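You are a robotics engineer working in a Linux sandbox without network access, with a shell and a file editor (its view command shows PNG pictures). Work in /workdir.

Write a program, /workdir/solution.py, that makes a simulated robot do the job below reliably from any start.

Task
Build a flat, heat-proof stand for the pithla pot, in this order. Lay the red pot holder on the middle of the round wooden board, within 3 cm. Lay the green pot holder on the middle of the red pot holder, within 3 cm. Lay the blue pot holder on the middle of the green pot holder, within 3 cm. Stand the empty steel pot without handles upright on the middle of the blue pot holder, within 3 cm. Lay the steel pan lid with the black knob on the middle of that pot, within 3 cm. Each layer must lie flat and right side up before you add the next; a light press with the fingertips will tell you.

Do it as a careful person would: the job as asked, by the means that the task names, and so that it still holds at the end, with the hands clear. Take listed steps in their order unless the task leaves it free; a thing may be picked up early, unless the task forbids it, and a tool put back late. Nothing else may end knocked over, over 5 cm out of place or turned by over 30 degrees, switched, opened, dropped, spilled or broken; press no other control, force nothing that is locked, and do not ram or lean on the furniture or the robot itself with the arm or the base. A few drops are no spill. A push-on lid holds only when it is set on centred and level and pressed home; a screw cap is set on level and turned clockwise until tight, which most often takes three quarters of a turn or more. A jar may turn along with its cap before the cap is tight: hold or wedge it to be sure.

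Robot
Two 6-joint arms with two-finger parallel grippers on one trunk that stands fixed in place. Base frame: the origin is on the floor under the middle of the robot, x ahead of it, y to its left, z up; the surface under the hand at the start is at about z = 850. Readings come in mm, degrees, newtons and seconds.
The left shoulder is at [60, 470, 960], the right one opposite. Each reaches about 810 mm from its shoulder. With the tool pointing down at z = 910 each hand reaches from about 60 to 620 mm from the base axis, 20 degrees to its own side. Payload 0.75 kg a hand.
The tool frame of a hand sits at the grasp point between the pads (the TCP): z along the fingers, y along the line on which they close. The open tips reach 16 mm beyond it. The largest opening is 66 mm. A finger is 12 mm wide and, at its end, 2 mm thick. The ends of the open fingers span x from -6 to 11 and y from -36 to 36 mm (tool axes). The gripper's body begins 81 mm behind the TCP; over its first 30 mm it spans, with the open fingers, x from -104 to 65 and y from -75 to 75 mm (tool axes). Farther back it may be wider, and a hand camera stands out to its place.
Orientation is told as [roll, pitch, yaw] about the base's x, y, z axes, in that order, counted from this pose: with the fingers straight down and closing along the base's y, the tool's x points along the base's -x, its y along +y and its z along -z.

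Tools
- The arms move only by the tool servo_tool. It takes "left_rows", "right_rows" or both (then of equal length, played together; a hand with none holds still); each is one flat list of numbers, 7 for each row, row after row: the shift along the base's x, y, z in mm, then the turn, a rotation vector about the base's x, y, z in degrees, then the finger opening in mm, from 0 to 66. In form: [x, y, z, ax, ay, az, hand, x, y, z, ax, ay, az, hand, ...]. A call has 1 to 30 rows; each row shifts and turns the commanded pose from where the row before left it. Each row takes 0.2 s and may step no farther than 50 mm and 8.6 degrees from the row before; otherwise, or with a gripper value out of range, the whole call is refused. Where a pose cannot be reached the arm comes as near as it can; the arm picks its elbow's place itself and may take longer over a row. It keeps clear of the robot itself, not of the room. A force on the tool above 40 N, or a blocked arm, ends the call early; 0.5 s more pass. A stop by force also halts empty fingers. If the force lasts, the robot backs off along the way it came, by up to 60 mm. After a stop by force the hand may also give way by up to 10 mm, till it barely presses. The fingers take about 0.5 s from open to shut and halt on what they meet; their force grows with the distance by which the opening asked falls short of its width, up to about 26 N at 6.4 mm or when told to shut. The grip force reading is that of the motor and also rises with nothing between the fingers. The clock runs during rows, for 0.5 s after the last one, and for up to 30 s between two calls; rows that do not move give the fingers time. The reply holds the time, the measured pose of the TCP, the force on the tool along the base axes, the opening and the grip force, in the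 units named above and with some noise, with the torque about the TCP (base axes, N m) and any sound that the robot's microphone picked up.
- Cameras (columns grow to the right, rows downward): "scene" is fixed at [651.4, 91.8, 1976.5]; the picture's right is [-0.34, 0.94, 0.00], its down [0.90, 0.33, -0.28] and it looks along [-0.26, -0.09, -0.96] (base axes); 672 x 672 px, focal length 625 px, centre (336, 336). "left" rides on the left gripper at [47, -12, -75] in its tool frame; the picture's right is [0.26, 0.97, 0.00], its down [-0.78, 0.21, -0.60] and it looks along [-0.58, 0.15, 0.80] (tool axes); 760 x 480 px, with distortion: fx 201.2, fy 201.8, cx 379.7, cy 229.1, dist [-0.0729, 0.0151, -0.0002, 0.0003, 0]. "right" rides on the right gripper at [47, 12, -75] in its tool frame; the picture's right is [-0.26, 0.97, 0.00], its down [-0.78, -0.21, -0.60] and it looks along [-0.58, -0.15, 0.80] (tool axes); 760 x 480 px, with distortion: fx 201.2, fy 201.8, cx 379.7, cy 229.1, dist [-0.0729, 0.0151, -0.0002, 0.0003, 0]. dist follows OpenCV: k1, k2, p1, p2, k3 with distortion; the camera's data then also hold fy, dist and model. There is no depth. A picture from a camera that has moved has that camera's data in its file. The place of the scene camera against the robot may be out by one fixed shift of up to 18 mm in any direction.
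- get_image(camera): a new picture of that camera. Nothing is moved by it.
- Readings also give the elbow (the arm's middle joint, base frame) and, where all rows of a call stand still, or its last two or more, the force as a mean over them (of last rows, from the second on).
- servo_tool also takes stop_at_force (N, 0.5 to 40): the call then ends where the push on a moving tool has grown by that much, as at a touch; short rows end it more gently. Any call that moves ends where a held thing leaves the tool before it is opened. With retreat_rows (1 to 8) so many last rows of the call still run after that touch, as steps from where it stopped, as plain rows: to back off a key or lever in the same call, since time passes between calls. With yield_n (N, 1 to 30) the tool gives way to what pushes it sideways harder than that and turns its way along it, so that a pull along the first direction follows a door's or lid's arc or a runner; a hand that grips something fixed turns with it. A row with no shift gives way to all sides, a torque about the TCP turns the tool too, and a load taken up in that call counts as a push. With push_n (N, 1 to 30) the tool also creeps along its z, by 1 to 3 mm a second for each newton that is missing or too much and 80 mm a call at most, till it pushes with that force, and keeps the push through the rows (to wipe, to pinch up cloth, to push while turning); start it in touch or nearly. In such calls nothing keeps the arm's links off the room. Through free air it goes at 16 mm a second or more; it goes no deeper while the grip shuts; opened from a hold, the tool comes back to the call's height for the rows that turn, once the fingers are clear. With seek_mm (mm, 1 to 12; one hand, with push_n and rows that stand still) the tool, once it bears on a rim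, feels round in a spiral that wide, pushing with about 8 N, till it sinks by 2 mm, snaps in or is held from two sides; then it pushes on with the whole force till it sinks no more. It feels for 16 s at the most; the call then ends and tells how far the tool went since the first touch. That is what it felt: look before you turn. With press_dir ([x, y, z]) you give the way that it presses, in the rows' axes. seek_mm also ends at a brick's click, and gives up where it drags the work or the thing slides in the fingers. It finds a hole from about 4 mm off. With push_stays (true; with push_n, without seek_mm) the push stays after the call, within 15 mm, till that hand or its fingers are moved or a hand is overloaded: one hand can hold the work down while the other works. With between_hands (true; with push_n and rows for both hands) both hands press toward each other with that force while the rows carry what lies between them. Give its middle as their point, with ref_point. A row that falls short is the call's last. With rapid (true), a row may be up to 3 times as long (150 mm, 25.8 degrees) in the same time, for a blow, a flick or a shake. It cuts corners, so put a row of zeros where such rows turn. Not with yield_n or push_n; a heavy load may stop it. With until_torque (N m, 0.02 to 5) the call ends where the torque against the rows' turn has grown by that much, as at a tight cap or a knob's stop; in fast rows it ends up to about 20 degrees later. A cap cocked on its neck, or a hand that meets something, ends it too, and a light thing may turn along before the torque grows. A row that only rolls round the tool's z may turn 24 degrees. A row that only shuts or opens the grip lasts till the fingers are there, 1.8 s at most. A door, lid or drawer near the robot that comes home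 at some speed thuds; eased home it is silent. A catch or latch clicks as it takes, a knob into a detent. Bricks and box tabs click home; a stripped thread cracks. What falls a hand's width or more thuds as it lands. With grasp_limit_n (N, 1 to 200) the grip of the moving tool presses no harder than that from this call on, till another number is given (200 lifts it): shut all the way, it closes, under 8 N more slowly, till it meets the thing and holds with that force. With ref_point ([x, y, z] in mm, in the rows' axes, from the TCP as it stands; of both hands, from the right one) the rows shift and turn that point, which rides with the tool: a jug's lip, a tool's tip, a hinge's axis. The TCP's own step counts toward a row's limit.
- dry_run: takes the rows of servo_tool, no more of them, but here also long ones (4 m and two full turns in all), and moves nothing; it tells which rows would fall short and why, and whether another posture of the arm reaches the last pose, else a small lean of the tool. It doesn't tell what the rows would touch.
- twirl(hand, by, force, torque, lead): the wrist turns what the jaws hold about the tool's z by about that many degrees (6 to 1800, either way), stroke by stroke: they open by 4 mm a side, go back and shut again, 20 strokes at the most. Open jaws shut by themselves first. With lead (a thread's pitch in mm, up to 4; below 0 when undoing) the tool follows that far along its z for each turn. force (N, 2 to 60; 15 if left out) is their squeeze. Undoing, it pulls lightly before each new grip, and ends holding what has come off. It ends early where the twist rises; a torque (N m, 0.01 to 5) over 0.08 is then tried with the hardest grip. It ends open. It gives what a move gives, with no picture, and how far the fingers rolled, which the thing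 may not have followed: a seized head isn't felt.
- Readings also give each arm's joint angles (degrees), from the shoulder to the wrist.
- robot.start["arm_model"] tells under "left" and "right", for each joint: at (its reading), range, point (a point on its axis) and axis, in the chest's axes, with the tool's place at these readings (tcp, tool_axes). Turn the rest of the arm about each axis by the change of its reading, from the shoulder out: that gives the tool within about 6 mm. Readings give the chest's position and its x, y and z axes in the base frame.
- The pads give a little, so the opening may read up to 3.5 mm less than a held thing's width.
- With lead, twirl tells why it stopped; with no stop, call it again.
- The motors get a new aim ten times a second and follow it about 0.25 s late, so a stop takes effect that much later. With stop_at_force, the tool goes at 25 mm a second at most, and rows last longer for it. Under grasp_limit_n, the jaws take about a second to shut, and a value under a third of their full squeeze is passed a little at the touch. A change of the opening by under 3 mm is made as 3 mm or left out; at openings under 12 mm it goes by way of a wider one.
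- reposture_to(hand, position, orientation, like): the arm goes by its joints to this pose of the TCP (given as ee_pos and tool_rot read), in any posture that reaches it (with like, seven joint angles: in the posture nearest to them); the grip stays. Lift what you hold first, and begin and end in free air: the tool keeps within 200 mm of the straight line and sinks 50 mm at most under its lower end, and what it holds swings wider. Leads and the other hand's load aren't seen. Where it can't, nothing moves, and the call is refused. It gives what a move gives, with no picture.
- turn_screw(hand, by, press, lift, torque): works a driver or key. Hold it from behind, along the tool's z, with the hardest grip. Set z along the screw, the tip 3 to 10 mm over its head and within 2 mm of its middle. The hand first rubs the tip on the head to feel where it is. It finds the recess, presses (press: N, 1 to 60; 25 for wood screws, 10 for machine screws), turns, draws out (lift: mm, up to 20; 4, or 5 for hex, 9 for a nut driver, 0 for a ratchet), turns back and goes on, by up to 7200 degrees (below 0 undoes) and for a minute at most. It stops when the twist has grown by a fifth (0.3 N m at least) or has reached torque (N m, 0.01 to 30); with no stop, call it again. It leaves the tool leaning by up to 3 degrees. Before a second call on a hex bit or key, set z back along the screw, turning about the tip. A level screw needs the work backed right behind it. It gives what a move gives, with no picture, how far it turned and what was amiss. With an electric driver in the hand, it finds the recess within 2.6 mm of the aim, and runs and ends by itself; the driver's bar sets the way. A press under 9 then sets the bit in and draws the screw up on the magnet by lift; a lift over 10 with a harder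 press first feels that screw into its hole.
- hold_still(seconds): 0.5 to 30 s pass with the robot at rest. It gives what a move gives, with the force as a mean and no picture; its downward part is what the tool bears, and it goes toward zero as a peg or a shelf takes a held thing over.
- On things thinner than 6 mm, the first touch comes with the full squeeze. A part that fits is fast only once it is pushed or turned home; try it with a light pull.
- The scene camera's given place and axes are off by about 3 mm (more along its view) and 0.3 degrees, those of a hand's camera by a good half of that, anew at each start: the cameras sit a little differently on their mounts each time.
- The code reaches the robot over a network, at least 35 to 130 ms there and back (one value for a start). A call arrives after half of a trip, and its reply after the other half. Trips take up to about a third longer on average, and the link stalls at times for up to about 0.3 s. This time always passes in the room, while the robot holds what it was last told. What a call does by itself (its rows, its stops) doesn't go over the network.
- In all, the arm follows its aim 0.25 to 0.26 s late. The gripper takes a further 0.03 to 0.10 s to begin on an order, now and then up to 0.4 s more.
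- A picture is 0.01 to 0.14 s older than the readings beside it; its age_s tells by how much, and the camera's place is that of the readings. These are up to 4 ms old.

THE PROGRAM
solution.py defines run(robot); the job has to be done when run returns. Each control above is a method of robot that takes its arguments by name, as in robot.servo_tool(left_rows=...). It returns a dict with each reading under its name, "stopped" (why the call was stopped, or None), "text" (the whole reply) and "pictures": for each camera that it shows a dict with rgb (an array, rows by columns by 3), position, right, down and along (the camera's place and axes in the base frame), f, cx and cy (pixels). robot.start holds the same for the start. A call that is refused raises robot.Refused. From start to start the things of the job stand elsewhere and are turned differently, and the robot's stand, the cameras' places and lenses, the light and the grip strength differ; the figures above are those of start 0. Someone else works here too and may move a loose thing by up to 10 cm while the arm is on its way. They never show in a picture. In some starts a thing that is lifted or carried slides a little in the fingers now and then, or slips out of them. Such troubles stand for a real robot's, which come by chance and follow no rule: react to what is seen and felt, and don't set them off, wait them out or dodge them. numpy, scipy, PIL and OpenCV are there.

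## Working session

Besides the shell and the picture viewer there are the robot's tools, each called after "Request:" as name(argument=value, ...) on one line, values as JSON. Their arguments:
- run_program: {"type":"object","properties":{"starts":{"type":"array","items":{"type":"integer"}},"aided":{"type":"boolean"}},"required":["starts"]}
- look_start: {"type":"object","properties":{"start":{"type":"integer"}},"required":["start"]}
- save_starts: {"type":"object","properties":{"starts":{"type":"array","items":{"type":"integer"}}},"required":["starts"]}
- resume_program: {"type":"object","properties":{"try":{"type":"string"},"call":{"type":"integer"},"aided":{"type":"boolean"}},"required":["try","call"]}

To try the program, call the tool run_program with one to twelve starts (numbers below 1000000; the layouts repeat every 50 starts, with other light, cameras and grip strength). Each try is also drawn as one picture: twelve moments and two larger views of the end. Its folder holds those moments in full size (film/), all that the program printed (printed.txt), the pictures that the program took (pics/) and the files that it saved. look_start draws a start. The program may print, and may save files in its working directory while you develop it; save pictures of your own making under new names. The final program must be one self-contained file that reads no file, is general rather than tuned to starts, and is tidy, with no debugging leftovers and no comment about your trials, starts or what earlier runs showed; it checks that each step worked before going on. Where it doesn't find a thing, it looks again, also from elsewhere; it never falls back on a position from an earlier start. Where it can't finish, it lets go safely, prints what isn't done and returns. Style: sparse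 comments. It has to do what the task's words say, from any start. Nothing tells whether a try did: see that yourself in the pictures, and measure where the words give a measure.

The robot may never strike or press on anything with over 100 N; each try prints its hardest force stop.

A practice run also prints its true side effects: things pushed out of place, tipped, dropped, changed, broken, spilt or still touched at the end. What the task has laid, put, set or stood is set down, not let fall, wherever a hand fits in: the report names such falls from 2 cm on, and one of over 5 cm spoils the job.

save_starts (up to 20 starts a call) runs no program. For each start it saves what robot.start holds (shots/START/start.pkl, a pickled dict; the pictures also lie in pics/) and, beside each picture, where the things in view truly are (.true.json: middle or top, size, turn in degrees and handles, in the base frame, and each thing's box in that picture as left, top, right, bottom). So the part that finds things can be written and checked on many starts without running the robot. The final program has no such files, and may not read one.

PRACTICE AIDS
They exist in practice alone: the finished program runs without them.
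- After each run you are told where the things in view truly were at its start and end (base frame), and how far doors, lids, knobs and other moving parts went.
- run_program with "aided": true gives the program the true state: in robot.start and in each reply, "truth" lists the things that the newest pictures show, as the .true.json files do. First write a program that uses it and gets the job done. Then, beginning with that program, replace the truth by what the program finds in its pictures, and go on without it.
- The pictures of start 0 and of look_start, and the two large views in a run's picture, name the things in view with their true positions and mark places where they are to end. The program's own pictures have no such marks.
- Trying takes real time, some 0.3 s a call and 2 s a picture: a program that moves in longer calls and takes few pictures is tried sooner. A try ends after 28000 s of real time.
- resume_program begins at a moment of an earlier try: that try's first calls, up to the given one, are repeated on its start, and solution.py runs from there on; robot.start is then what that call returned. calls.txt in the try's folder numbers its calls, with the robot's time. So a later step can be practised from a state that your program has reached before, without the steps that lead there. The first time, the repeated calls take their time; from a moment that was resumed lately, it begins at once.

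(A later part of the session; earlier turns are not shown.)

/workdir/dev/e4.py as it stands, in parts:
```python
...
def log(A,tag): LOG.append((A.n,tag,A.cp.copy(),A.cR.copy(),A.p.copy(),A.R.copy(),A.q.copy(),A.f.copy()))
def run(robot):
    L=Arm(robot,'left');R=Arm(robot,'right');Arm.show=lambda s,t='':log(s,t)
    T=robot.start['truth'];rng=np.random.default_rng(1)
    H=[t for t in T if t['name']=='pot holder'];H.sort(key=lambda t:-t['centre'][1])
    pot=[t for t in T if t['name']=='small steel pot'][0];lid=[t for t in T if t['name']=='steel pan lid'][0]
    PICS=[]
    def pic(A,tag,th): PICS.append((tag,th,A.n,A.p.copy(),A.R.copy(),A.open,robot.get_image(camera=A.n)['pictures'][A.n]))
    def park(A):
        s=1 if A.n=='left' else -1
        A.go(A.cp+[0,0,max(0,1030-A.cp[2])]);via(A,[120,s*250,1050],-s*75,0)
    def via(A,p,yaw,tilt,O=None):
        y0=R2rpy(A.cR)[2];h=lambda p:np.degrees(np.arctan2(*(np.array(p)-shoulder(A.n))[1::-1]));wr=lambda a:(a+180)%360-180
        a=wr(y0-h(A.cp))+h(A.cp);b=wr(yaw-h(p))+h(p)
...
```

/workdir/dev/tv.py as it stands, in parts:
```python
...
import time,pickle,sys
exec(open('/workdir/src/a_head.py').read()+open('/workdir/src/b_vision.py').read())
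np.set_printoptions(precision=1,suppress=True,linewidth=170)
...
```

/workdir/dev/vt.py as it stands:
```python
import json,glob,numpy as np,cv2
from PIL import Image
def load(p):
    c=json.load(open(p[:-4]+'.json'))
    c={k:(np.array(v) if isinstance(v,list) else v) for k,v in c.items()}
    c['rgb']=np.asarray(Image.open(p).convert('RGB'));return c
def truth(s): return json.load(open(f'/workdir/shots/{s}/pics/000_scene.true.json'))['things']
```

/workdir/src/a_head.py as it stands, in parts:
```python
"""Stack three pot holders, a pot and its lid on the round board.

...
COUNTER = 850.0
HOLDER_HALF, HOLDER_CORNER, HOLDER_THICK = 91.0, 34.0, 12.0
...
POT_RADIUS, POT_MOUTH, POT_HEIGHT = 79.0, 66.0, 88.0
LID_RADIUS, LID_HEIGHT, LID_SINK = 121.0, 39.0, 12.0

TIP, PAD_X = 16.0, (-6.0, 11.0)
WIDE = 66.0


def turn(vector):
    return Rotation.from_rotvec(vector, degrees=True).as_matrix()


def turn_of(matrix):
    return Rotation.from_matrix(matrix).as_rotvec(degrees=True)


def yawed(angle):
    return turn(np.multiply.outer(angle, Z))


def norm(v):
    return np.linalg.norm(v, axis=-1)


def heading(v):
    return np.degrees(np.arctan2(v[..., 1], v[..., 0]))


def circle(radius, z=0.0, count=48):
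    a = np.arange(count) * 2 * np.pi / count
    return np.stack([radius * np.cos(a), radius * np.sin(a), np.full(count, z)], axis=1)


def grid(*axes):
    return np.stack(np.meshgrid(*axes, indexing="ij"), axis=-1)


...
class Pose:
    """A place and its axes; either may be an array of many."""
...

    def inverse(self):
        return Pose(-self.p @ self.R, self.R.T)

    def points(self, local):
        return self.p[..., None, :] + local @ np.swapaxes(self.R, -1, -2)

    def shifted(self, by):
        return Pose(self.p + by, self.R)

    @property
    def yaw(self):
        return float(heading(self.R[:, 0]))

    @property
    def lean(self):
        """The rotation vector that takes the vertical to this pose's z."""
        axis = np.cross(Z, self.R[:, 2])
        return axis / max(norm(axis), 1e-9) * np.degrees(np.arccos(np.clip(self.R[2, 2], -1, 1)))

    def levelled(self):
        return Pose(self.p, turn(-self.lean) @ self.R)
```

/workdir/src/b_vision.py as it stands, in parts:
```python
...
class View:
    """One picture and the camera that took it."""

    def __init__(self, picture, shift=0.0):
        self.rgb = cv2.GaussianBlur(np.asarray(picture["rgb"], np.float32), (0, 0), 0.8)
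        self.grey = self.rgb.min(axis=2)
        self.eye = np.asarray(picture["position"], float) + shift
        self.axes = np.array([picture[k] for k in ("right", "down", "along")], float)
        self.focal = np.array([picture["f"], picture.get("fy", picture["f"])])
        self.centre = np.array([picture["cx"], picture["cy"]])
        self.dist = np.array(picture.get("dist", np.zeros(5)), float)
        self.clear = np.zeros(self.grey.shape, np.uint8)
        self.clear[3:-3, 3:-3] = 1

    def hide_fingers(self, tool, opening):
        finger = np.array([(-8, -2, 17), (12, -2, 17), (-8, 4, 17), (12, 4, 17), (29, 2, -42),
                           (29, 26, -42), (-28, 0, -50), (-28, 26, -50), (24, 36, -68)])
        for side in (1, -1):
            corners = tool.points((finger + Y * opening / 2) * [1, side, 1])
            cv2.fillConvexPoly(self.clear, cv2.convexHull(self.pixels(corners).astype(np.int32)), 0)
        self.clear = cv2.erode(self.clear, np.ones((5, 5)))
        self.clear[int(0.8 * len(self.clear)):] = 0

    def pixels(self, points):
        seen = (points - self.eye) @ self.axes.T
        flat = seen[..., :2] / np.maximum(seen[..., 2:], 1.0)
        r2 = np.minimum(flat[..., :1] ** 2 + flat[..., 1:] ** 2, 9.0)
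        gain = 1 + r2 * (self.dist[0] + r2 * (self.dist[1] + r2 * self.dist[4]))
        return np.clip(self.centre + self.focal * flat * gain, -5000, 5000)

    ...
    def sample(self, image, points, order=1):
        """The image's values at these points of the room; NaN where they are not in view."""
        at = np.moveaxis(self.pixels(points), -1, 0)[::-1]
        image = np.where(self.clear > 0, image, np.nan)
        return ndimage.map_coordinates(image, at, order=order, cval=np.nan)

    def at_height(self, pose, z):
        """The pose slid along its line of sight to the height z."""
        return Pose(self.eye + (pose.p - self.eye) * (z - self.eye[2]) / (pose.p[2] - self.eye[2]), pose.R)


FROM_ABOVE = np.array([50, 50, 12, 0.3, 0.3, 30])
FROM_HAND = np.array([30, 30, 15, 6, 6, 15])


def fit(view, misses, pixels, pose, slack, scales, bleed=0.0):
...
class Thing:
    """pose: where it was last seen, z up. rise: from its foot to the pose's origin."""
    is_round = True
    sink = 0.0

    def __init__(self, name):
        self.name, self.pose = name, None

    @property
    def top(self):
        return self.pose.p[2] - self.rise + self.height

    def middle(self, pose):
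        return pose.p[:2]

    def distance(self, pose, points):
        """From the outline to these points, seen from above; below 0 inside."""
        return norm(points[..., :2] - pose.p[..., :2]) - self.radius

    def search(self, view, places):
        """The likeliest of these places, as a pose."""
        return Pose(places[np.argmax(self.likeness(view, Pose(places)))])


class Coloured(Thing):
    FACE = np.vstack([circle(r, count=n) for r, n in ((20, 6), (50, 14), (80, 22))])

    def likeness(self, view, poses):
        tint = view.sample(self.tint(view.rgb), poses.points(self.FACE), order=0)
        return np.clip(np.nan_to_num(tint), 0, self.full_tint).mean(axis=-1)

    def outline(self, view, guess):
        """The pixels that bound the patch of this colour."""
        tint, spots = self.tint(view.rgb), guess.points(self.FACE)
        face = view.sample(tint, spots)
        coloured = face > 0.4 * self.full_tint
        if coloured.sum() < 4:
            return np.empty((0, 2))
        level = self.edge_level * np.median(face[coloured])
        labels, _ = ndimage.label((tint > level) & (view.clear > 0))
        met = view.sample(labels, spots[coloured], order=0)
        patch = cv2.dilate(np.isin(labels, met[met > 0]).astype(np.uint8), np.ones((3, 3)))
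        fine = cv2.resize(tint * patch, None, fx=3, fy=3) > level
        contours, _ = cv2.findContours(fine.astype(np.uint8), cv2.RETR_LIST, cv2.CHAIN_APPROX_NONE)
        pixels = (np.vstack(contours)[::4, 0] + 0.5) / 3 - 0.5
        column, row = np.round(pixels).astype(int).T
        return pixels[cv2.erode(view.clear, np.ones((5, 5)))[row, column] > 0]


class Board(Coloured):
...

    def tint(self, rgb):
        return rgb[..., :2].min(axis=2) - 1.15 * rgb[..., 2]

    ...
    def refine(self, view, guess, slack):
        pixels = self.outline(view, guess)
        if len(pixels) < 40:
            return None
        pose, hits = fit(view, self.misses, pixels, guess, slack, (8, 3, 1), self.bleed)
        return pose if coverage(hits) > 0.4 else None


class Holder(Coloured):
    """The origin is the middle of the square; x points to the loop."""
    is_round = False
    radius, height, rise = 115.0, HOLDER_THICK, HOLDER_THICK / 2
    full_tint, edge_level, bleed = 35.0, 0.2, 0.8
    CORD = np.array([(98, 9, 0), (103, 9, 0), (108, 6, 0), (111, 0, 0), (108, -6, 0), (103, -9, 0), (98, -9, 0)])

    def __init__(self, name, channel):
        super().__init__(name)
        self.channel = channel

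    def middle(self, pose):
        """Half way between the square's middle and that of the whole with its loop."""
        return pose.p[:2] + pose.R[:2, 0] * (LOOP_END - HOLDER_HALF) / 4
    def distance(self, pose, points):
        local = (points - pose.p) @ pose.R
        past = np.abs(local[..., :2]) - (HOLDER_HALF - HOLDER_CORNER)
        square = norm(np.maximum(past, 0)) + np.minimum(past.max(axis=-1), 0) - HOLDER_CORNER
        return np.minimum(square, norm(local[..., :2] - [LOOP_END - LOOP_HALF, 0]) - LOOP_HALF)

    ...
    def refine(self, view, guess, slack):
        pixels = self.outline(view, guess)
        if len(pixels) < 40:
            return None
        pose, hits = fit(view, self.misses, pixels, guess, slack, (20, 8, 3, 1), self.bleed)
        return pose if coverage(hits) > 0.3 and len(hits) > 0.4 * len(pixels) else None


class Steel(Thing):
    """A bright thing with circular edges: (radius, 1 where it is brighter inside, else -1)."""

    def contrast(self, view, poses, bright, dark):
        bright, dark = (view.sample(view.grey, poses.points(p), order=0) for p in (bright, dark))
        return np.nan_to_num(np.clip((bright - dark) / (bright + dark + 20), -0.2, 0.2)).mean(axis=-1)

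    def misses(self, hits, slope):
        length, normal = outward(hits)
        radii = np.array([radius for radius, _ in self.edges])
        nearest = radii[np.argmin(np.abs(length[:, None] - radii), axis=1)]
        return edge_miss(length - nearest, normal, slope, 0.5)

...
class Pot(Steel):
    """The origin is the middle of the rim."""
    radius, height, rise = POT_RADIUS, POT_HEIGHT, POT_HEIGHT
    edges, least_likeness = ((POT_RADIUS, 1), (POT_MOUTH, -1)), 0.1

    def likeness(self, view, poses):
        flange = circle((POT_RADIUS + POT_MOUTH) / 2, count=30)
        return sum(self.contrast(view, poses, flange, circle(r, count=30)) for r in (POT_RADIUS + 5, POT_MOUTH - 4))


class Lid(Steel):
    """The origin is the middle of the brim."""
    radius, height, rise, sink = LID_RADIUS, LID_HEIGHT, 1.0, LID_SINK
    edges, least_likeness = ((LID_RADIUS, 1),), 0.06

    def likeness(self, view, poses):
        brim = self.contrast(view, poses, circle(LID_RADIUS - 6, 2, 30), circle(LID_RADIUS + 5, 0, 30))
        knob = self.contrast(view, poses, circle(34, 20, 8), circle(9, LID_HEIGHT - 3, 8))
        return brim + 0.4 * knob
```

```bash
cd /workdir && python3 - <<'E'
import re
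a=open('src/a_head.py').read()
a=a.replace('''TIP, PAD_X = 16.0, (-6.0, 11.0)
WIDE = 66.0
''','''DOWN = np.diag([-1.0, 1.0, -1.0])
UPPER_ARM, FOREARM, HAND, LONGEST = 306.0, 300.0, 200.0, 596.0
TIP, PAD_MIDDLE, WIDE = 16.0, 2.5, 66.0
CLEARANCE, CLUTTER_HEIGHT = 35.0, 150.0
''')
a=a.replace('''    def inverse(self):
        return Pose(-self.p @ self.R, self.R.T)
''','''    def __getitem__(self, index):
        return Pose(self.p[index], self.R[index])

    def inverse(self):
        return Pose(-self.p @ self.R, self.R.T)
''')
a=a.replace('''    def shifted(self, by):
        return Pose(self.p + by, self.R)
''','''    def shifted(self, by):
        return Pose(self.p + by, self.R)

    def backed(self, by):
        return self.shifted(-by * self.R[..., 2])
''')
a=a.replace('''        return Pose(self.p, turn(-self.lean) @ self.R)

''','''        return Pose(self.p, turn(-self.lean) @ self.R)


def stacked(poses):
    return Pose(np.array([pose.p for pose in poses]), np.array([pose.R for pose in poses]))


def spun(places, step):
    """Each of these places, level and turned to every step degrees."""
    return stacked([Pose(place, R) for place in places for R in yawed(np.arange(0, 360, step))])


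def limited(v, length):
    return v * min(1.0, length / max(norm(v), 1e-9))


class Trouble(Exception):
    """A step went wrong; the job goes on from a new look."""

''')
open('src/a_head.py','w').write(a)

b=open('src/b_vision.py').read()
b=b.replace('''    def __init__(self, picture, shift=0.0):''','''    def __init__(self, picture, frame=Pose(np.zeros(3))):''')
b=b.replace('''        self.eye = np.asarray(picture["position"], float) + shift
        self.axes = np.array([picture[k] for k in ("right", "down", "along")], float)
''','''        self.eye = frame.p + frame.R @ picture["position"]
        self.axes = np.array([frame.R @ picture[k] for k in ("right", "down", "along")])
''')
b=b.replace('''    def hide_fingers(self, tool, opening):''','''    def hide(self, points):
        cv2.fillConvexPoly(self.clear, cv2.convexHull(self.pixels(points.reshape(-1, 3)).astype(np.int32)), 0)

    def hide_fingers(self, tool, opening):''')
b=b.replace('''            corners = tool.points((finger + Y * opening / 2) * [1, side, 1])
            cv2.fillConvexPoly(self.clear, cv2.convexHull(self.pixels(corners).astype(np.int32)), 0)
''','''            self.hide(tool.points((finger + Y * opening / 2) * [1, side, 1]))
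''')
b=b.replace("(pose.p[2] - self.eye[2]), pose.R)","(pose.p[..., 2:] - self.eye[2]), pose.R)")
b=b.replace('''FROM_HAND = np.array([30, 30, 15, 6, 6, 15])
''','''FROM_HAND = np.array([30, 30, 15, 6, 6, 15])
FROM_CLOSE = np.array([8, 8, 1.5, 0.6, 0.6, 3])
''')
b=b.replace('''    is_round = True
    sink = 0.0
''','''    sink = peek = 0.0
''')
b=b.replace('''    def search(self, view, places):
        """The likeliest''','''    @property
    def underside(self):
        return np.vstack([circle(self.radius * share, -self.rise, count) for share, count in ((1, 20), (0.5, 8))])

    def search(self, view, places):
        """The likeliest''')
b=b.replace('''    is_round = False
    radius, height, rise = 115.0, HOLDER_THICK, HOLDER_THICK / 2
''','''    radius, height, rise = 115.0, HOLDER_THICK, HOLDER_THICK / 2
    gape, width, peek = 44.0, (12.0, 24.0), 10.0
''')
b=b.replace('''    def tint(self, rgb):
        return rgb[..., self.channel]''','''    def grips(self):
        """Across the loop, with the fingertips on the counter."""
        for lean, inner_edge in ((0, 96.5), (15, 95.5), (-15, 99.5), (30, 95.0), (-30, 103.0)):
            R = turn(Y * lean)
            tips = np.array([inner_edge + 8.5 * R[0, 0], 0, 8.5 * abs(R[2, 0]) - self.rise])
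            for side, cost in ((0, 0.0), (180, 0.7)):
                tool = Pose(tips, R @ yawed(side) @ DOWN) @ Pose(-TIP * Z - PAD_MIDDLE * X)
                yield tool, cost + abs(lean) / 3

    def tint(self, rgb):
        return rgb[..., self.channel]''')
b=b.replace('''    edges, least_likeness = ((POT_RADIUS, 1), (POT_MOUTH, -1)), 0.1
''','''    edges, least_likeness = ((POT_RADIUS, 1), (POT_MOUTH, -1)), 0.1
    gape, width = 56.0, (2.5, 16.0)

    def grips(self):
        """Over the rim, leaning so that the outer finger bears on both flange and wall."""
        for lean, cost in ((20, 0.0), (30, 3.0), (40, 8.0)):
            tips = np.array([POT_MOUTH - 5.5, 0, -12 / np.tan(np.radians(lean))])
            for side in (90, -90):
                tool = Pose(tips, turn(Y * lean) @ yawed(side) @ DOWN) @ Pose(-TIP * Z - PAD_MIDDLE * X)
                for R in yawed(np.arange(0, 360, 15)):
                    yield Pose(np.zeros(3), R) @ tool, cost
''')
b=b.replace('''    edges, least_likeness = ((LID_RADIUS, 1),), 0.06
''','''    edges, least_likeness = ((LID_RADIUS, 1),), 0.06
    gape, width = WIDE, (22.0, 36.0)

    def grips(self):
        """Across the knob."""
        for lean, cost in ((20, 0.0), (5, 0.5), (35, 2.0)):
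            tool = Pose(Z * (LID_HEIGHT - 6), turn(-Y * lean) @ DOWN) @ Pose(-9 * Z - PAD_MIDDLE * X)
            for R in yawed(np.arange(0, 360, 15)):
                yield Pose(np.zeros(3), R) @ tool, cost
''')
open('src/b_vision.py','w').write(b)
E
cat > src/c_arm.py <<'E'

# ---------------------------------------------------------------- moving

BODY = grid([-104, -50, 10, 70], [-75, 0, 75], [-72]).reshape(-1, 3)
FINGERS = grid([2], [-36, 0, 36], [TIP]).reshape(-1, 3)
JOINT = grid([-45, 45], [-45, 45], [0]).reshape(-1, 3)


def excess(value, allowed, unit):
    return np.square(np.maximum(value - allowed, 0) / unit)


class Arm:
    """The hand truly lies off its reading by bias and twist (in the waist's axes); looks correct both."""

    def __init__(self, robot, side):
        self.robot, self.side, self.sign = robot, side, 1 if side == "left" else -1
        self.shoulder = np.array([60.0, 470.0 * self.sign, 960.0])
        self.home = Pose(np.array([120.0, 250.0 * self.sign, 1070.0]), yawed(-75.0 * self.sign) @ DOWN)
        self.bias, self.twist, self.grip = np.zeros(3), np.zeros(3), WIDE
        self.read(robot.start)
        self.command = self.reading

    def read(self, reply):
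        R = Rotation.from_euler("xyz", reply[f"{self.side}_tool_rot"], degrees=True).as_matrix()
        self.reading = Pose(np.array(reply[f"{self.side}_ee_pos"], float), R @ DOWN)
        self.opening, self.elbow = reply[f"{self.side}_opening"], np.array(reply[f"{self.side}_elbow"])

    def wrist(self, tool):
        return tool.backed(HAND).p - self.shoulder

    def error(self, tool):
        return turn(yawed(heading(self.wrist(tool))) @ self.twist)

    @property
    def tool(self):
        return Pose(self.reading.p + self.bias, self.error(self.reading) @ self.reading.R)

    def as_read(self, tool):
        return Pose(tool.p - self.bias, np.swapaxes(self.error(tool), -1, -2) @ tool.R)

    def calibrate(self, tool):
        """Take this for the hand's true pose, as far as that is believable."""
        self.bias = limited(tool.p - self.reading.p, 35.0)
        self.twist = limited(turn_of(tool.R @ self.reading.R.T) @ yawed(heading(self.wrist(self.reading))), 11.0)

    def posture(self, tool):
        """The span from shoulder to wrist, and the wrist's bend and spin."""
        wrist = self.wrist(tool)
        span, bearing = norm(wrist), np.radians(heading(wrist))
        fold = np.arccos(np.clip((FOREARM ** 2 + span ** 2 - UPPER_ARM ** 2) / (2 * FOREARM * span), -1, 1))
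        rise = np.arcsin(wrist[..., 2] / span) - fold
        forearm = np.stack([np.cos(rise) * np.cos(bearing), np.cos(rise) * np.sin(bearing), np.sin(rise)], axis=-1)
        along = (forearm[..., None, :] @ tool.R)[..., 0, :]
        return span, np.degrees(np.arccos(np.clip(along[..., 2], -1, 1))), heading(along * [-1, 1, 1])

    def strain(self, tool):
        """Below 3 where the arm is at ease, above 30 where it cannot get."""
        span, bend, spin = self.posture(tool)
        return (excess(span, 520, 40) + excess(span, 585, 2.5) + excess(-span, -280, 25) + excess(bend, 110, 4)
                + excess(-bend, -25, 4) + excess(np.abs(spin), 120, 30) + excess(np.abs(spin), 156, 2))

    def within_reach(self, tool):
        wrist = self.wrist(tool)
        flat = wrist * [1, 1, 0]
        return tool.shifted(limited(flat, np.sqrt(max(LONGEST ** 2 - wrist[2] ** 2, 1.0))) - flat)

    def play(self, commands, pace):
        """Lead the commanded pose through these, by at most pace mm a row."""
        rows = []
        for command in commands:
            step = np.r_[command.p - self.command.p, turn_of(command.R @ self.command.R.T)]
            count = int(max(norm(step[:3]) / pace, norm(step[3:]) / min(8.0, pace / 3))) + 1
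            rows += [[*step / count, self.grip]] * count
            self.command = command
        for first in range(0, len(rows), 30):
            reply = self.robot.servo_tool(**{f"{self.side}_rows": np.ravel(rows[first:first + 30]).tolist()})
            self.read(reply)
            if reply["stopped"]:
                self.command = self.reading
                raise Trouble(f"the {self.side} arm was stopped: {reply['stopped']}")

    def follow(self, tools, pace=30.0, keep_lead=True):
        """Go through these true poses. The lead is what the command needs against sag and friction."""
        shift = limited(self.command.p - self.reading.p, 45.0) * keep_lead
        R = turn(limited(turn_of(self.command.R @ self.reading.R.T), 10.0) * keep_lead)
        self.play([Pose(aim.p + shift, R @ aim.R) for aim in map(self.as_read, tools)], pace)

    def settle(self, tool, within=3.0, pace=20.0):
        for _ in range(7):
            self.follow([tool], pace)
            if norm(self.tool.p - tool.p) < within and norm(turn_of(self.tool.R @ tool.R.T)) < 0.7 * within:
                return

    def touch_down(self, tool, deepest):
        """Sink on the vertical through this pose till the hand bears lightly on something.

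        Returns False if it met nothing down to deepest mm under the pose.
        """
        stalls = 0
        for _ in range(60):
            before = self.tool.p
            if before[2] < tool.p[2] - deepest:
                break
            aside = (tool.p - before) * [0.5, 0.5, 0] * (stalls == 0)
            self.play([self.command.shifted(aside - 3 * Z)], 10.0)
            stalls = stalls + 1 if before[2] - self.tool.p[2] < 1.2 else 0
            if stalls >= 3 and self.reading.p[2] - self.command.p[2] > 8:
                return True
        return False

    def set_fingers(self, opening):
        self.grip = opening
        self.play([self.command] * 4, 10.0)

    def view(self):
        reply = self.robot.get_image(camera=self.side)
        self.read(reply)
        view = View(reply["pictures"][self.side], self.tool @ self.reading.inverse())
        view.hide_fingers(self.tool, self.opening)
        return view

    def hide_in(self, view):
        wrist = self.tool.backed(HAND).p
        view.hide(np.vstack([self.tool.points(np.vstack([0.85 * BODY, FINGERS / 2])), wrist + JOINT]))
        view.hide(np.vstack([wrist + JOINT, self.elbow + JOINT]))

E
cat > src/d_plan.py <<'E'

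# ---------------------------------------------------------------- planning

CELL, CORNER = 5.0, np.array([0.0, -800.0])
CELLS = grid(np.arange(0, 950, CELL), np.arange(-800, 800, CELL), [COUNTER])[:, :, 0]
RELAY_COST, HOPELESS = 4.0, 45.0


def lookup(heights, points):
    index = np.clip(np.round((points[..., :2] - CORNER) / CELL).astype(int), 0, np.array(heights.shape) - 1)
    return heights[index[..., 0], index[..., 1]]


def find_clutter(view, things):
    """The cells taken by whatever else stands on the counter, told by its outlines."""
    edges = ndimage.gaussian_gradient_magnitude(np.log(view.rgb.max(axis=2) + 20), 0.7)
    marked = np.nan_to_num(view.sample(edges, CELLS + 10 * Z)) > 0.1
    marked &= CELLS[..., 0] > min(thing.pose.p[0] for thing in things)
    for thing in things:
        for z in (thing.top - thing.height, thing.top):
            marked &= thing.distance(thing.pose, view.at_height(Pose(CELLS + 10 * Z), z).p) > 12
    labels, _ = ndimage.label(ndimage.binary_dilation(marked))
    large = [n + 1 for n, box in enumerate(ndimage.find_objects(labels)) if CELL * max(labels[box].shape) > 60]
    return ndimage.binary_erosion(ndimage.binary_fill_holes(np.isin(labels, large)))


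def route(arm, start, end, heights, hold=None, underside=None):
    """The best way for the tool, as low as what is under it allows. Returns its cost and its poses."""
    body, pivots = np.vstack([BODY, FINGERS]), [-HAND * Z]
    if hold is not None:
        body, pivots = np.vstack([body, hold.points(underside)]), [hold.p, np.zeros(3)]
    swing = heading(arm.wrist(end)) - heading(arm.wrist(start)) - arm.posture(end)[2] + arm.posture(start)[2]
    rest = turn_of(end.R @ (yawed(swing) @ start.R).T)
    count = int(max(norm(end.p - start.p) / 28, abs(swing + rest[2]) / 7, 2)) + 2
    t = np.linspace(0, 1, count)
    R = turn(np.outer(t, rest)) @ yawed(t * swing) @ start.R
    ways = []
    for pivot in pivots:
        a, b = start.p + start.R @ pivot, end.p + end.R @ pivot
        for bulge in (0, 0.15, -0.15, 0.3, -0.3):
            line = a + np.outer(t, b - a) + np.outer(np.sin(np.pi * t), bulge * np.cross(Z, b - a))
            points = Pose(line - R @ pivot, R).points(body)
            lift = np.maximum((lookup(heights, points) + CLEARANCE - points[..., 2]).max(axis=1), 0)
            lift = ndimage.uniform_filter1d(ndimage.maximum_filter1d(lift, 7), 3)
            tools = Pose(line - R @ pivot + np.outer(lift, Z), R)
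            cost = arm.strain(tools).max() + lift.mean() / 30 + abs(bulge) * 2 + abs(swing) / 200
            ways.append((cost, [tools[i] for i in range(count)]))
    return min(ways, key=lambda way: way[0])


def posing_cost(arm, tools, heights):
    points = tools.points(BODY)
    crowding = np.minimum(excess(lookup(heights, points) - points[..., 2], -15, 8).max(axis=-1), 12)
    return arm.strain(tools.shifted(CLEARANCE * Z)) + crowding


@dataclass
class Move:
    cost: float
    arm: Arm
    grip: Pose
    goal: Pose
    onto_stack: bool


def plan(arms, thing, goals, spots, heights):
    """The best next move: to one of the goals on the stack, or to a spot from where they can be reached."""
    grips, awkward = zip(*thing.grips())
    grips, awkward = stacked(grips), np.array(awkward)
    places = stacked([thing.pose, *goals, *spots])
    costs = np.array([posing_cost(arm, places[:, None] @ grips, heights) for arm in arms])
    taking, placing = costs[:, 0] + awkward, costs[:, 1:]
    finishing = placing[:, :len(goals.p)].min(axis=1) + awkward
    onward = RELAY_COST + (placing + finishing[:, None]).min(axis=(0, 2))
    onward[:len(goals.p)] = 0
    shift = norm(places.p[1:] - thing.pose.p) / 400
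    swing = np.abs(heading(places.R[1:, :, 0] @ thing.pose.R)) / 200
    totals = taking[:, None] + placing + (onward + swing + shift * (onward > 0))[:, None]
    moves = []
    for index in np.argsort(totals, axis=None)[:40]:
        side, place, grip = np.unravel_index(index, totals.shape)
        start, end = (pose.shifted(CLEARANCE * Z) @ grips[grip] for pose in (thing.pose, places[place + 1]))
        way = route(arms[side], start, end, heights, grips[grip].inverse(), thing.underside)[0]
        moves.append(Move(totals.flat[index] + way, arms[side], grips[grip], places[place + 1], place < len(goals.p)))
    return min(moves, key=lambda move: move.cost)

E
cat > src/e_job.py <<'E'

# ---------------------------------------------------------------- the job

WELL_CENTRED, CENTRED = 13.0, 22.0


class Stuck(Exception):
    """The job cannot be finished."""


class Job:
    def __init__(self, robot):
        self.robot = robot
        self.arms = [Arm(robot, "left"), Arm(robot, "right")]
        self.layers = [Board("round board"), Holder("red pot holder", 0), Holder("green pot holder", 1),
                       Holder("blue pot holder", 2), Pot("steel pot"), Lid("pan lid")]
        self.built = 1
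        self.clutter = self.counter = self.held = self.probe = None
        self.felt = {}

    # -- knowing where things are

    def heights(self, without=None, margin=15.0):
        heights = np.full(CELLS.shape[:2], COUNTER)
        if self.clutter is not None:
            heights[self.clutter] += CLUTTER_HEIGHT
            if without is not None:
                heights[without.distance(without.pose, CELLS) < 2 * margin] = COUNTER
        for thing in self.layers:
            if thing is not without and thing.pose is not None:
                heights = np.maximum(heights, thing.top * (thing.distance(thing.pose, CELLS) < margin))
        return heights

    def scene(self):
        view = View(self.robot.get_image(camera="scene")["pictures"]["scene"])
        for arm in self.arms:
            arm.hide_in(view)
        return view

    def resting_height(self, thing, places):
        """The height of the thing's origin if it lies at these places, on the counter or on a lower layer."""
        z = np.full(places.shape[:-1], COUNTER + thing.rise)
        for base in self.layers[:self.layers.index(thing)]:
            if base.pose is not None:
                over = norm(places[..., :2] - base.pose.p[:2]) < 0.8 * base.radius
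                z = np.maximum(z, over * (base.top + thing.rise - thing.sink))
        return z

    def locate(self, view, thing, within=np.inf, slack=FROM_ABOVE):
        """Look for the thing, no farther than this from where it was. Returns whether it was seen."""
        places = CELLS[30::thing.stride, ::thing.stride].reshape(-1, 3).copy()
        if thing.pose is not None:
            places = places[norm(places[:, :2] - thing.pose.p[:2]) < within]
        places[:, 2] = self.resting_height(thing, places)
        guess = thing.search(view, places)
        pose = thing.refine(view, guess, slack)
        if pose is not None:
            thing.pose = view.at_height(pose, self.resting_height(thing, guess.p)).levelled()
        return pose is not None

    def in_the_open(self):
        return self.layers[self.built - 1:]

    def survey(self):
        """With the hands clear, find the top of the stack and all that is still to go on it."""
        for arm in self.arms:
            self.park(arm)
        view = self.scene()
        missing = [t for t in self.in_the_open() if not (self.locate(view, t, 150) or self.locate(view, t))]
        for thing in missing:
            if not self.seek(thing):
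                raise Stuck(f"the {thing.name} was not found")
        if self.clutter is None:
            self.clutter = find_clutter(view, self.layers)
            self.counter = cv2.convexHull(np.float32([thing.pose.p[:2] for thing in self.layers]))

    def seek(self, thing):
        """Look once more from above, then from each hand in several places."""
        if self.locate(self.scene(), thing):
            return True
        for arm in self.arms:
            for bearing in (-45, -10, 25):
                R = yawed(bearing * arm.sign)
                self.travel(arm, Pose(arm.shoulder + R @ [330, 0, 170], R @ DOWN))
                if self.locate(arm.view(), thing, slack=FROM_HAND):
                    self.park(arm)
                    return True
            self.park(arm)
        return False

    def offset(self, thing):
        base = self.layers[self.layers.index(thing) - 1]
        return norm(thing.middle(thing.pose) - base.middle(base.pose))

    # -- the empty hand

    def travel(self, arm, tool):
        arm.follow([*route(arm, arm.tool, tool, self.heights())[1], tool], 40.0, keep_lead=False)

    def park(self, arm):
        if norm(arm.tool.p - arm.home.p) > 50:
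            self.travel(arm, arm.home)

    def press(self, thing):
        """Feel with the fingertips at what height the arm reads this layer's top."""
        base = self.layers[0]
        if self.probe is None:
            options = [(arm, yawed(heading(base.pose.p - arm.shoulder)) @ turn(-Y * lean) @ DOWN, lean / 10)
                       for arm in self.arms for lean in (0, 10, 20, 30)]
            self.probe = min(options, key=lambda o: o[0].strain(Pose(base.pose.p + 130 * Z, o[1])) + o[2])[:2]
        arm, R = self.probe
        spot, arm.grip = thing.press_spot(R)
        tool = Pose(spot, R).backed(TIP)
        self.travel(arm, tool.shifted(45 * Z))
        arm.settle(tool.shifted(18 * Z))
        touched = arm.touch_down(tool, 30)
        self.felt[thing] = arm.reading.p[2] if touched else np.nan
        arm.follow([tool.shifted(50 * Z)], keep_lead=False)

    def lies_flat(self, thing, base):
        self.press(thing)
        return abs(self.felt[thing] - self.felt[base] - (thing.top - base.top)) < 10

    # -- taking and setting down

    def free_spots(self, thing):
        """Poses on bare counter, between the places where things lay at first."""
        places = [p + thing.rise * Z for p in CELLS[::8, ::8].reshape(-1, 3)
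                  if cv2.pointPolygonTest(self.counter, (p[0], p[1]), True) > -15]
        spots = spun(places, 30)
        taken = CELLS[::2, ::2][self.heights(thing, 0.0)[::2, ::2] > COUNTER]
        return [spot for spot in spots if thing.distance(spot, taken).min() > 18]

    def choose(self, thing, base):
        goals = stacked([self.seat(thing, base, R) for R in yawed(np.arange(0, 360, 15))])
        move = plan(self.arms, thing, goals, self.free_spots(thing), self.heights(thing))
        if move.cost > HOPELESS:
            raise Stuck(f"no grip on the {thing.name} is within reach")
        return move

    def seat(self, thing, base, R):
        middle = base.middle(base.pose) - thing.middle(Pose(np.zeros(3), R))
        return Pose(np.r_[middle, base.top + thing.rise - thing.sink], R)

    def sight(self, arm, thing, slack):
        """Correct the hand's pose by how its camera sees the thing. Returns by how much, or None."""
        seen = thing.refine(arm.view(), thing.pose, slack)
        if seen is None:
            return None
        before, relative = arm.tool, arm.tool.inverse() @ seen
        arm.calibrate(thing.pose @ relative.inverse())
        thing.pose = arm.tool @ relative
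        return norm(arm.tool.p - before.p)

    def take(self, arm, thing, grip):
        arm.grip = thing.gape
        wrist = (thing.pose @ grip).backed(HAND + 75)
        peek = turn(thing.peek * limited(np.cross(-Z, thing.pose.p - wrist.p), 1.0))
        self.travel(arm, arm.within_reach(Pose(wrist.p, peek @ wrist.R).backed(-HAND)))
        where = thing.pose.p
        if self.sight(arm, thing, FROM_HAND) is None or norm(thing.pose.p - where) > 25:
            raise Trouble(f"the {thing.name} is not where it was")
        for back in (40, 22):
            arm.settle(arm.within_reach((thing.pose @ grip).backed(back)), 3.0)
            self.sight(arm, thing, FROM_CLOSE)
        tool = thing.pose @ grip
        if isinstance(thing, Holder):
            arm.settle(tool.shifted(8 * Z), 1.5)
            arm.touch_down(tool, 4)
        else:
            arm.settle(tool, 2.0, 10.0)
        if norm(arm.tool.p - tool.p) > 8:
            raise Trouble(f"the fingers did not get to the {thing.name}")
        arm.set_fingers(0.0)
        self.held = arm, thing, arm.tool.inverse() @ thing.pose
        self.check_grip()

    def check_grip(self):
        arm, thing, _ = self.held
        if not thing.width[0] < arm.opening < thing.width[1]:
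            raise Trouble(f"the {thing.name} is not in the fingers")

    def measure_hold(self):
        """See anew how the thing sits in the fingers."""
        self.check_grip()
        arm, thing, hold = self.held
        seen = thing.refine(arm.view(), arm.tool @ hold, FROM_HAND / 3)
        if seen is not None:
            hold = arm.tool.inverse() @ seen
        self.held, thing.pose = (arm, thing, hold), arm.tool @ hold
        return hold

    def carry(self, move, thing, base):
        arm, hold = move.arm, self.held[2]
        lifted = thing.pose.levelled().shifted(0.8 * CLEARANCE * Z)
        arm.follow([lifted @ hold.inverse()], 10.0)
        arm.settle(lifted @ hold.inverse(), 6.0, 10.0)
        hold = self.measure_hold()
        start = thing.pose.levelled() @ hold.inverse()
        end = move.goal.shifted(CLEARANCE * Z) @ hold.inverse()
        way = route(arm, start, end, self.heights(thing), hold, thing.underside)[1]
        for first in range(0, len(way), 8):
            arm.follow(way[first:first + 8])
            self.check_grip()

    def put(self, move, thing, base):
        arm, goal, hold = move.arm, move.goal, self.measure_hold()
        for _ in range(3):
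            arm.settle(goal.shifted(25 * Z) @ hold.inverse())
            view, believed = self.scene(), arm.tool @ hold
            seen = thing.refine(view, believed, FROM_ABOVE)
            if seen is None:
                break
            shift = view.at_height(seen, believed.p[2]).p - believed.p
            arm.bias = arm.bias + shift
            if norm(shift) < 4:
                break
        arm.settle(goal.shifted(15 * Z) @ hold.inverse())
        self.check_grip()
        self.set_down(goal @ hold.inverse())

    def set_down(self, tool):
        arm, thing, hold = self.held
        arm.touch_down(tool, 40)
        arm.follow([arm.tool.shifted(-6 * Z)], 10.0, keep_lead=False)
        thing.pose, self.held = (arm.tool @ hold).levelled(), None
        self.let_go(arm, thing.gape)

    def let_go(self, arm, opening):
        arm.set_fingers(opening)
        arm.follow([arm.within_reach(arm.tool.backed(60))], 15.0, keep_lead=False)

    def lay(self, thing, base):
        move = self.choose(thing, base)
        self.take(move.arm, thing, move.grip)
        self.carry(move, thing, base)
        self.put(move, thing, base)

    def run(self):
        self.survey()
        self.press(self.layers[0])
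        for base, thing in zip(self.layers, self.layers[1:]):
            for attempt in range(8):
                self.survey()
                if self.offset(thing) < WELL_CENTRED:
                    self.lies_flat(thing, base)
                    break
                self.lay(thing, base)
            self.built += 1
        for arm in self.arms:
            self.park(arm)


def run(robot):
    Job(robot).run()
E
python3 - <<'E'
b=open('/workdir/src/b_vision.py').read()
b=b.replace('''class Coloured(Thing):
''','''class Coloured(Thing):
    stride = 3
''')
b=b.replace('''else -1)."""

''','''else -1)."""
    stride = 1

''')
b=b.replace('''    def search(self, view, places):
        """The likeliest''','''    def press_spot(self, R):
        """Where the fingertips press on it, and how far apart."""
        return np.r_[self.pose.p[:2], self.top], 12.0

    def search(self, view, places):
        """The likeliest''')
b=b.replace('''    def likeness(self, view, poses):
        flange =''','''    def press_spot(self, R):
        """One fingertip on either side of a chord, so that the push stays over the pot's bottom."""
        return self.pose.p + 62 * limited(R[:, 0] * [99, 99, 0], 1.0), WIDE

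    def likeness(self, view, poses):
        flange =''')
open('/workdir/src/b_vision.py','w').write(b)
E
cat src/*.py > /tmp/all.py && python3 -c "exec(open('/tmp/all.py').read())" && wc -l /tmp/all.py
```

```text
911 /tmp/all.py
```

```bash
cd /workdir/dev && cat > tp.py <<'E'
from vt import *
import time,pickle,sys
exec(''.join(open(f).read() for f in sorted(glob.glob('/workdir/src/*.py'))))
np.set_printoptions(precision=0,suppress=True,linewidth=170)
class Fake: pass
def tpose(th,t):
    c=np.array(t['centre']);c[2]=t['foot_top_z'][0]+th.rise
    if isinstance(th,Holder):
        R=yawed(t['yaw']+90);return Pose(c-9.75*R[:,0],R)
    return Pose(c)
def setup(s):
    r=Fake();r.start=pickle.load(open(f'/workdir/shots/{s}/start.pkl','rb'))
    J=Job(r);T=truth(s);T=[T[1],T[0]]+T[2:6]
    for th,t in zip(J.layers,T): th.pose=tpose(th,t)
    v=View(r.start['pictures']['scene'])
    for a in J.arms: a.hide_in(v)
    J.clutter=find_clutter(v,J.layers);J.counter=cv2.convexHull(np.float32([t.pose.p[:2] for t in J.layers]))
    return J,v
if __name__=='__main__':
  for s in map(int,sys.argv[1:]):
    J,v=setup(s);out=f'{s}: ';t0=time.time()
    for base,th in zip(J.layers,J.layers[1:]):
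        out+=f'| {th.name[:3]} '
        for k in range(4):
            try: m=J.choose(th,base)
            except Stuck as e: out+='STUCK';break
            g=th.pose@m.grip
            w=route(m.arm,g.shifted(35*Z),m.goal.shifted(35*Z)@m.grip,J.heights(th),m.grip.inverse(),th.underside)[1]
            hi=max((p@m.grip.inverse()).p[2] for p in w)-th.rise-850
            out+=f'{m.arm.side[0]}{m.cost:.0f} L{np.degrees(np.arccos(-g.R[2,2])):.0f} h{hi:.0f} '+('' if m.onto_stack else f'>{m.goal.p[:2]} ')
            th.pose=m.goal
            if m.onto_stack:break
    print(out,f'{time.time()-t0:.0f}s',flush=True)
E
nproc; (python3 tp.py 0 1 2 3 4 5 6 7 8 9 > /tmp/o1 2>&1 & python3 tp.py 16 18 20 25 31 35 36 37 38 39 >/tmp/o2 2>&1; wait); cat /tmp/o1 /tmp/o2
```

```text
2
/workdir/dev/tp.py:30: RuntimeWarning: invalid value encountered in arccos
  out+=f'{m.arm.side[0]}{m.cost:.0f} L{np.degrees(np.arccos(-g.R[2,2])):.0f} h{hi:.0f} '+('' if m.onto_stack else f'>{m.goal.p[:2]} ')
0: | red l1 L0 h64 | gre r8 L0 h76 | blu r6 Lnan h91 | ste r2 L20 h109 | pan l3 L20 h215  3s
1: | red l1 L0 h64 | gre r8 L0 h57 >[360. -80.] l4 L0 h82 | blu r7 L0 h35 >[360. -80.] l4 L0 h98 | ste r5 L20 h35 >[400. -40.] l2 L20 h117 | pan l2 L20 h215  5s
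2: | red l1 L0 h101 | gre r4 L0 h76 | blu r6 L0 h92 | ste r2 L20 h111 | pan l3 L20 h215  3s
3: | red l1 L0 h78 | gre l1 Lnan h82 | blu r18 L0 h35 >[ 400. -280.] r18 L0 h35 >[ 400. -280.] r18 L0 h35 >[ 400. -280.] r18 L0 h35 >[ 400. -280.] | ste l9 L20 h35 >[520.   0.] r3 L20 h51 | pan STUCK 5s
4: | red l1 L0 h63 | gre r14 L15 h76 | blu r10 L0 h35 >[ 320. -360.] r10 L0 h35 >[ 320. -360.] r10 L0 h35 >[ 320. -360.] r10 L0 h35 >[ 320. -360.] | ste r2 L20 h50 | pan STUCK 5s
5: | red l1 L0 h64 | gre r12 L0 h97 >[ 360. -120.] l6 L0 h82 | blu r13 Lnan h185 >[ 360. -120.] l7 L15 h98 | ste r6 L30 h107 | pan l2 L20 h215  4s
6: | red l1 L0 h65 | gre r12 L0 h69 >[ 320. -120.] l4 L0 h82 | blu r8 L0 h81 >[ 320. -120.] l5 L0 h98 | ste r6 L30 h111 | pan l2 L20 h215  3s
7: | red l1 Lnan h65 | gre r12 L0 h69 >[ 360. -120.] l6 L0 h82 | blu r9 Lnan h81 >[ 360. -120.] l7 L15 h98 | ste r5 L30 h107 | pan l2 L20 h215  4s
8: | red l2 L0 h80 | gre r12 L0 h57 >[ 400. -120.] l10 L15 h82 | blu r11 L15 h88 | ste r8 L20 h35 >[ 400. -120.] l10 L20 h108 | pan l4 L20 h215  4s
9: | red l1 L0 h65 | gre r12 L0 h57 >[ 360. -120.] l8 L15 h82 | blu r9 L0 h35 >[ 360. -120.] r7 L0 h35 >[ 360. -120.] r7 L0 h35 >[ 360. -120.] r7 L0 h35 >[ 360. -120.] | ste r5 L30 h50 | pan l9 L20 h35 >[600. 320.] l8 L20 h35 >[600. 320.] l8 L20 h35 >[600. 320.] l8 L20 h35 >[600. 320.]  5s
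16: | red l2 L0 h62 | gre r17 L0 h47 >[ 400. -120.] r8 L15 h82 | blu r11 L0 h35 >[ 400. -280.] r9 L15 h91 | ste r9 L30 h106 | pan l3 L20 h216  4s
18: | red l1 L0 h81 | gre r14 L15 h123 >[360. -40.] l12 L0 h132 | blu r8 L0 h123 >[360. -40.] l12 L0 h134 | ste r5 L20 h35 >[440.   0.] l1 L20 h117 | pan l2 L20 h213  4s
20: | red l1 L0 h66 | gre r9 L0 h75 | blu r13 L0 h193 | ste r3 L20 h109 | pan l2 L20 h213  3s
25: | red l1 L0 h65 | gre r5 L0 h35 >[320. -40.] l2 L0 h82 | blu r7 L0 h35 >[320. -80.] l3 L0 h95 | ste r5 L20 h35 >[440.   0.] l1 L20 h114 | pan l3 L20 h215  5s
31: | red l5 L0 h81 | gre STUCK| blu r4 L0 h187 | ste r5 L30 h67 | pan l5 L35 h165  2s
35: | red l1 L0 h67 | gre r8 L15 h82 | blu r9 L0 h57 >[ 360. -120.] l7 L15 h96 | ste r8 L30 h112 | pan l3 L20 h215  3s
36: | red l2 L0 h63 | gre r4 L0 h78 | blu r2 L0 h91 | ste r3 L20 h111 | pan l5 L35 h215  2s
37: | red l4 L0 h78 | gre r10 L0 h76 | blu r7 L0 h35 >[ 320. -280.] r7 L0 h92 | ste r5 L30 h112 | pan l2 L20 h213  3s
38: | red l3 L0 h81 | gre r17 L15 h47 >[ 440. -200.] r11 L0 h47 >[ 440. -200.] r11 L0 h47 >[ 440. -200.] r11 L0 h47 >[ 440. -200.] | blu r7 L15 h52 | ste r3 L20 h69 | pan STUCK 4s
39: | red l1 L0 h64 | gre r10 L0 h47 >[320. -80.] l10 L15 h80 | blu r7 L0 h35 >[320. -80.] l3 L0 h96 | ste r9 L20 h35 >[400. -40.] l2 L20 h117 | pan l2 L20 h215  4s
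```

```bash
cd /workdir && python3 - <<'E'
d=open('src/d_plan.py').read()
i=d.index('def posing_cost')
d=d[:i]+'''@dataclass
class Move:
    cost: float
    arm: Arm
    grip: Pose
    goal: Pose
    onto_stack: bool = True


class Planner:
    """Chooses arm, grip and turn for bringing one thing onto the stack."""

    def __init__(self, arms, thing, heights):
        self.arms, self.thing, self.heights = arms, thing, heights
        grips, awkward = zip(*thing.grips())
        self.grips, self.awkward = stacked(grips), np.array(awkward)

    def crowding(self, tools):
        points = tools.points(BODY)
        return np.minimum(excess(lookup(self.heights, points) - points[..., 2], -10, 8).max(axis=-1), 10)

    def posing(self, places):
        """The cost of holding the thing there, by arm, place and grip."""
        tools = places[:, None] @ self.grips
        strain = np.array([arm.strain(tools.shifted(CLEARANCE * Z)) for arm in self.arms])
        return strain + self.crowding(tools) + self.awkward / 2

    def moves(self, start, goals, count, later=0.0):
        """The likeliest moves from start to one of the goals, the best first."""
        swing = np.abs(heading(goals.R[:, :, 0] @ start.R)) / 200
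        rough = self.posing(stacked([start])) + self.posing(goals) + (swing + later)[:, None]
        moves = []
        for index in np.argsort(rough, axis=None)[:count]:
            side, goal, grip = np.unravel_index(index, rough.shape)
            arm, goal, grip = self.arms[side], goals[goal], self.grips[grip]
            ends = (pose.shifted(CLEARANCE * Z) @ grip for pose in (start, goal))
            way = route(arm, *ends, self.heights, grip.inverse(), self.thing.underside)[0]
            moves.append(Move(rough.flat[index] + way, arm, grip, goal))
        return sorted(moves, key=lambda move: move.cost)

    def best(self, seats, spots):
        """Straight to one of the seats, or first to a spot from where another grip gets there."""
        options = self.moves(self.thing.pose, seats, 30)[:1]
        if options[0].cost > RELAY_COST and spots:
            spots = stacked(spots)
            onward = (self.posing(spots) + self.posing(seats).min(axis=1, keepdims=True)).min(axis=(0, 2))
            for move in self.moves(self.thing.pose, spots, 30, onward)[:10]:
                first = move.cost - onward[np.argmin(norm(spots.p - move.goal.p) + norm(spots.R[:, 0] - move.goal.R[0]))]
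                cost = first + RELAY_COST + self.moves(move.goal, seats, 6)[0].cost
                options.append(Move(cost, move.arm, move.grip, move.goal, False))
        return min(options, key=lambda move: move.cost)

'''
d=d.replace("RELAY_COST, HOPELESS = 4.0, 45.0","RELAY_COST, HOPELESS = 5.0, 70.0")
open('src/d_plan.py','w').write(d)
e=open('src/e_job.py').read()
e=e.replace("move = plan(self.arms, thing, goals, self.free_spots(thing), self.heights(thing))","move = Planner(self.arms, thing, self.heights(thing)).best(goals, self.free_spots(thing))")
open('src/e_job.py','w').write(e)
c=open('src/c_arm.py').read()
c=c.replace("excess(np.abs(spin), 120, 30) + excess(np.abs(spin), 156, 2)","excess(np.abs(spin), 130, 35) + excess(np.abs(spin), 158, 2)")
c=c.replace("excess(span, 520, 40) + excess(span, 585, 2.5)","excess(span, 530, 40) + excess(span, 585, 2.5)")
open('src/c_arm.py','w').write(c)
E
cd dev; sed -i 's/np.arccos(-g.R\[2,2\])/np.arccos(min(1,-g.R[2,2]))/' tp.py;  (python3 tp.py 0 1 2 3 4 5 6 7 8 9 > /tmp/o1 2>&1 & python3 tp.py 16 18 20 25 31 35 36 37 38 39 >/tmp/o2 2>&1; wait); cat /tmp/o1 /tmp/o2
cat > tc.py <<'E'
from tp import *
from PIL import Image
ims=[]
for s in map(int,sys.argv[1:]):
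    J,v=setup(s)
    top=np.stack([np.nan_to_num(v.sample(v.rgb[...,c],CELLS+10*Z)) for c in range(3)],-1)
    top=(top/255)**0.6*255;top[J.clutter]=top[J.clutter]*0.5+[127,0,127]
    cv2.polylines(top,[((J.counter[:,0]-CORNER)/CELL)[:,::-1].astype(np.int32)],True,(255,255,0))
    ims.append(cv2.resize(top[30:].astype('uint8'),None,fx=2,fy=2))
Image.fromarray(np.vstack([np.hstack(ims[i:i+2]) for i in range(0,len(ims),2)])).save('/tmp/c.png')
E
python3 tc.py 3 4 5 9 20 31 38 18
```

```text
0: | red l1 L0 h64 | gre r5 L0 h76 | blu r4 L0 h91 | ste r1 L20 h109 | pan l3 L20 h215  2s
1: | red l1 L0 h64 | gre r10 L0 h69 >[360. -80.] l3 L0 h82 | blu r9 L0 h35 >[360. -80.] l3 L0 h98 | ste r6 L20 h35 >[360. -80.] l1 L20 h112 | pan l2 L20 h215  5s
2: | red l1 L0 h101 | gre r3 L0 h76 | blu r4 L0 h92 | ste r2 L20 h111 | pan l3 L20 h215  3s
3: | red l1 L0 h78 | gre l1 L0 h82 | blu r18 L30 h189 | ste l4 L20 h114 | pan l3 L20 h218  3s
4: | red l1 L0 h63 | gre r11 L15 h76 | blu r13 L0 h35 >[ 320. -120.] r8 L15 h96 | ste r5 L30 h108 | pan l2 L20 h215  4s
5: | red l1 L0 h64 | gre r11 L15 h76 | blu r14 L15 h191 | ste r5 L30 h107 | pan l2 L20 h215  3s
6: | red l1 L0 h65 | gre r12 L0 h69 >[ 320. -120.] l3 L0 h82 | blu r8 L15 h92 | ste r5 L30 h111 | pan l2 L20 h215  3s
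7: | red l1 L0 h65 | gre r11 L15 h76 | blu r9 L15 h91 | ste r5 L30 h107 | pan l2 L20 h215  3s
8: | red l2 L0 h80 | gre r11 L15 h74 | blu r10 L15 h88 | ste r7 L30 h108 | pan l3 L20 h215  3s
9: | red l1 L0 h65 | gre r17 L0 h57 >[ 360. -120.] r9 L15 h82 | blu r11 L15 h92 | ste r7 L30 h109 | pan l3 L20 h215  4s
16: | red l2 L0 h62 | gre r18 L0 h47 >[ 480. -120.] r8 L15 h82 | blu r9 L15 h92 | ste r7 L30 h106 | pan l3 L20 h216  4s
18: | red l1 L0 h81 | gre r19 L15 h123 >[360. -80.] l4 L0 h132 | blu r10 L15 h92 | ste r6 L20 h35 >[360. -80.] l1 L20 h112 | pan l2 L20 h213  4s
20: | red l1 L0 h66 | gre r6 L0 h75 | blu r12 L0 h193 | ste r2 L20 h109 | pan l2 L20 h213  3s
25: | red l1 L0 h65 | gre r7 L0 h35 >[320. -40.] l1 L0 h83 | blu r8 L0 h35 >[320. -40.] l2 L0 h98 | ste r6 L20 h35 >[360. -80.] l1 L20 h111 | pan l3 L20 h215  5s
31: | red l5 L0 h81 | gre STUCK| blu r4 L0 h187 | ste r5 L20 h67 | pan l4 L35 h165  2s
35: | red l1 L0 h67 | gre r7 L15 h82 | blu r12 L15 h92 | ste r6 L30 h112 | pan l2 L20 h215  3s
36: | red l2 L0 h63 | gre r3 L0 h78 | blu r2 L0 h91 | ste r2 L20 h111 | pan l5 L20 h215  2s
37: | red l4 L0 h78 | gre r7 L0 h76 | blu r6 L0 h92 | ste r4 L30 h111 | pan l2 L20 h213  2s
38: | red l3 L0 h81 | gre r25 L0 h47 >[ 440. -200.] r16 L30 h194 | blu r30 L0 h35 >[ 440. -280.] r15 L30 h198 | ste r6 L30 h107 | pan l2 L20 h215  5s
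39: | red l1 L0 h64 | gre r12 L30 h82 | blu r8 L0 h35 >[320. -80.] l2 L0 h96 | ste r10 L20 h35 >[320. -80.] l1 L20 h112 | pan l2 L20 h215  4s
```

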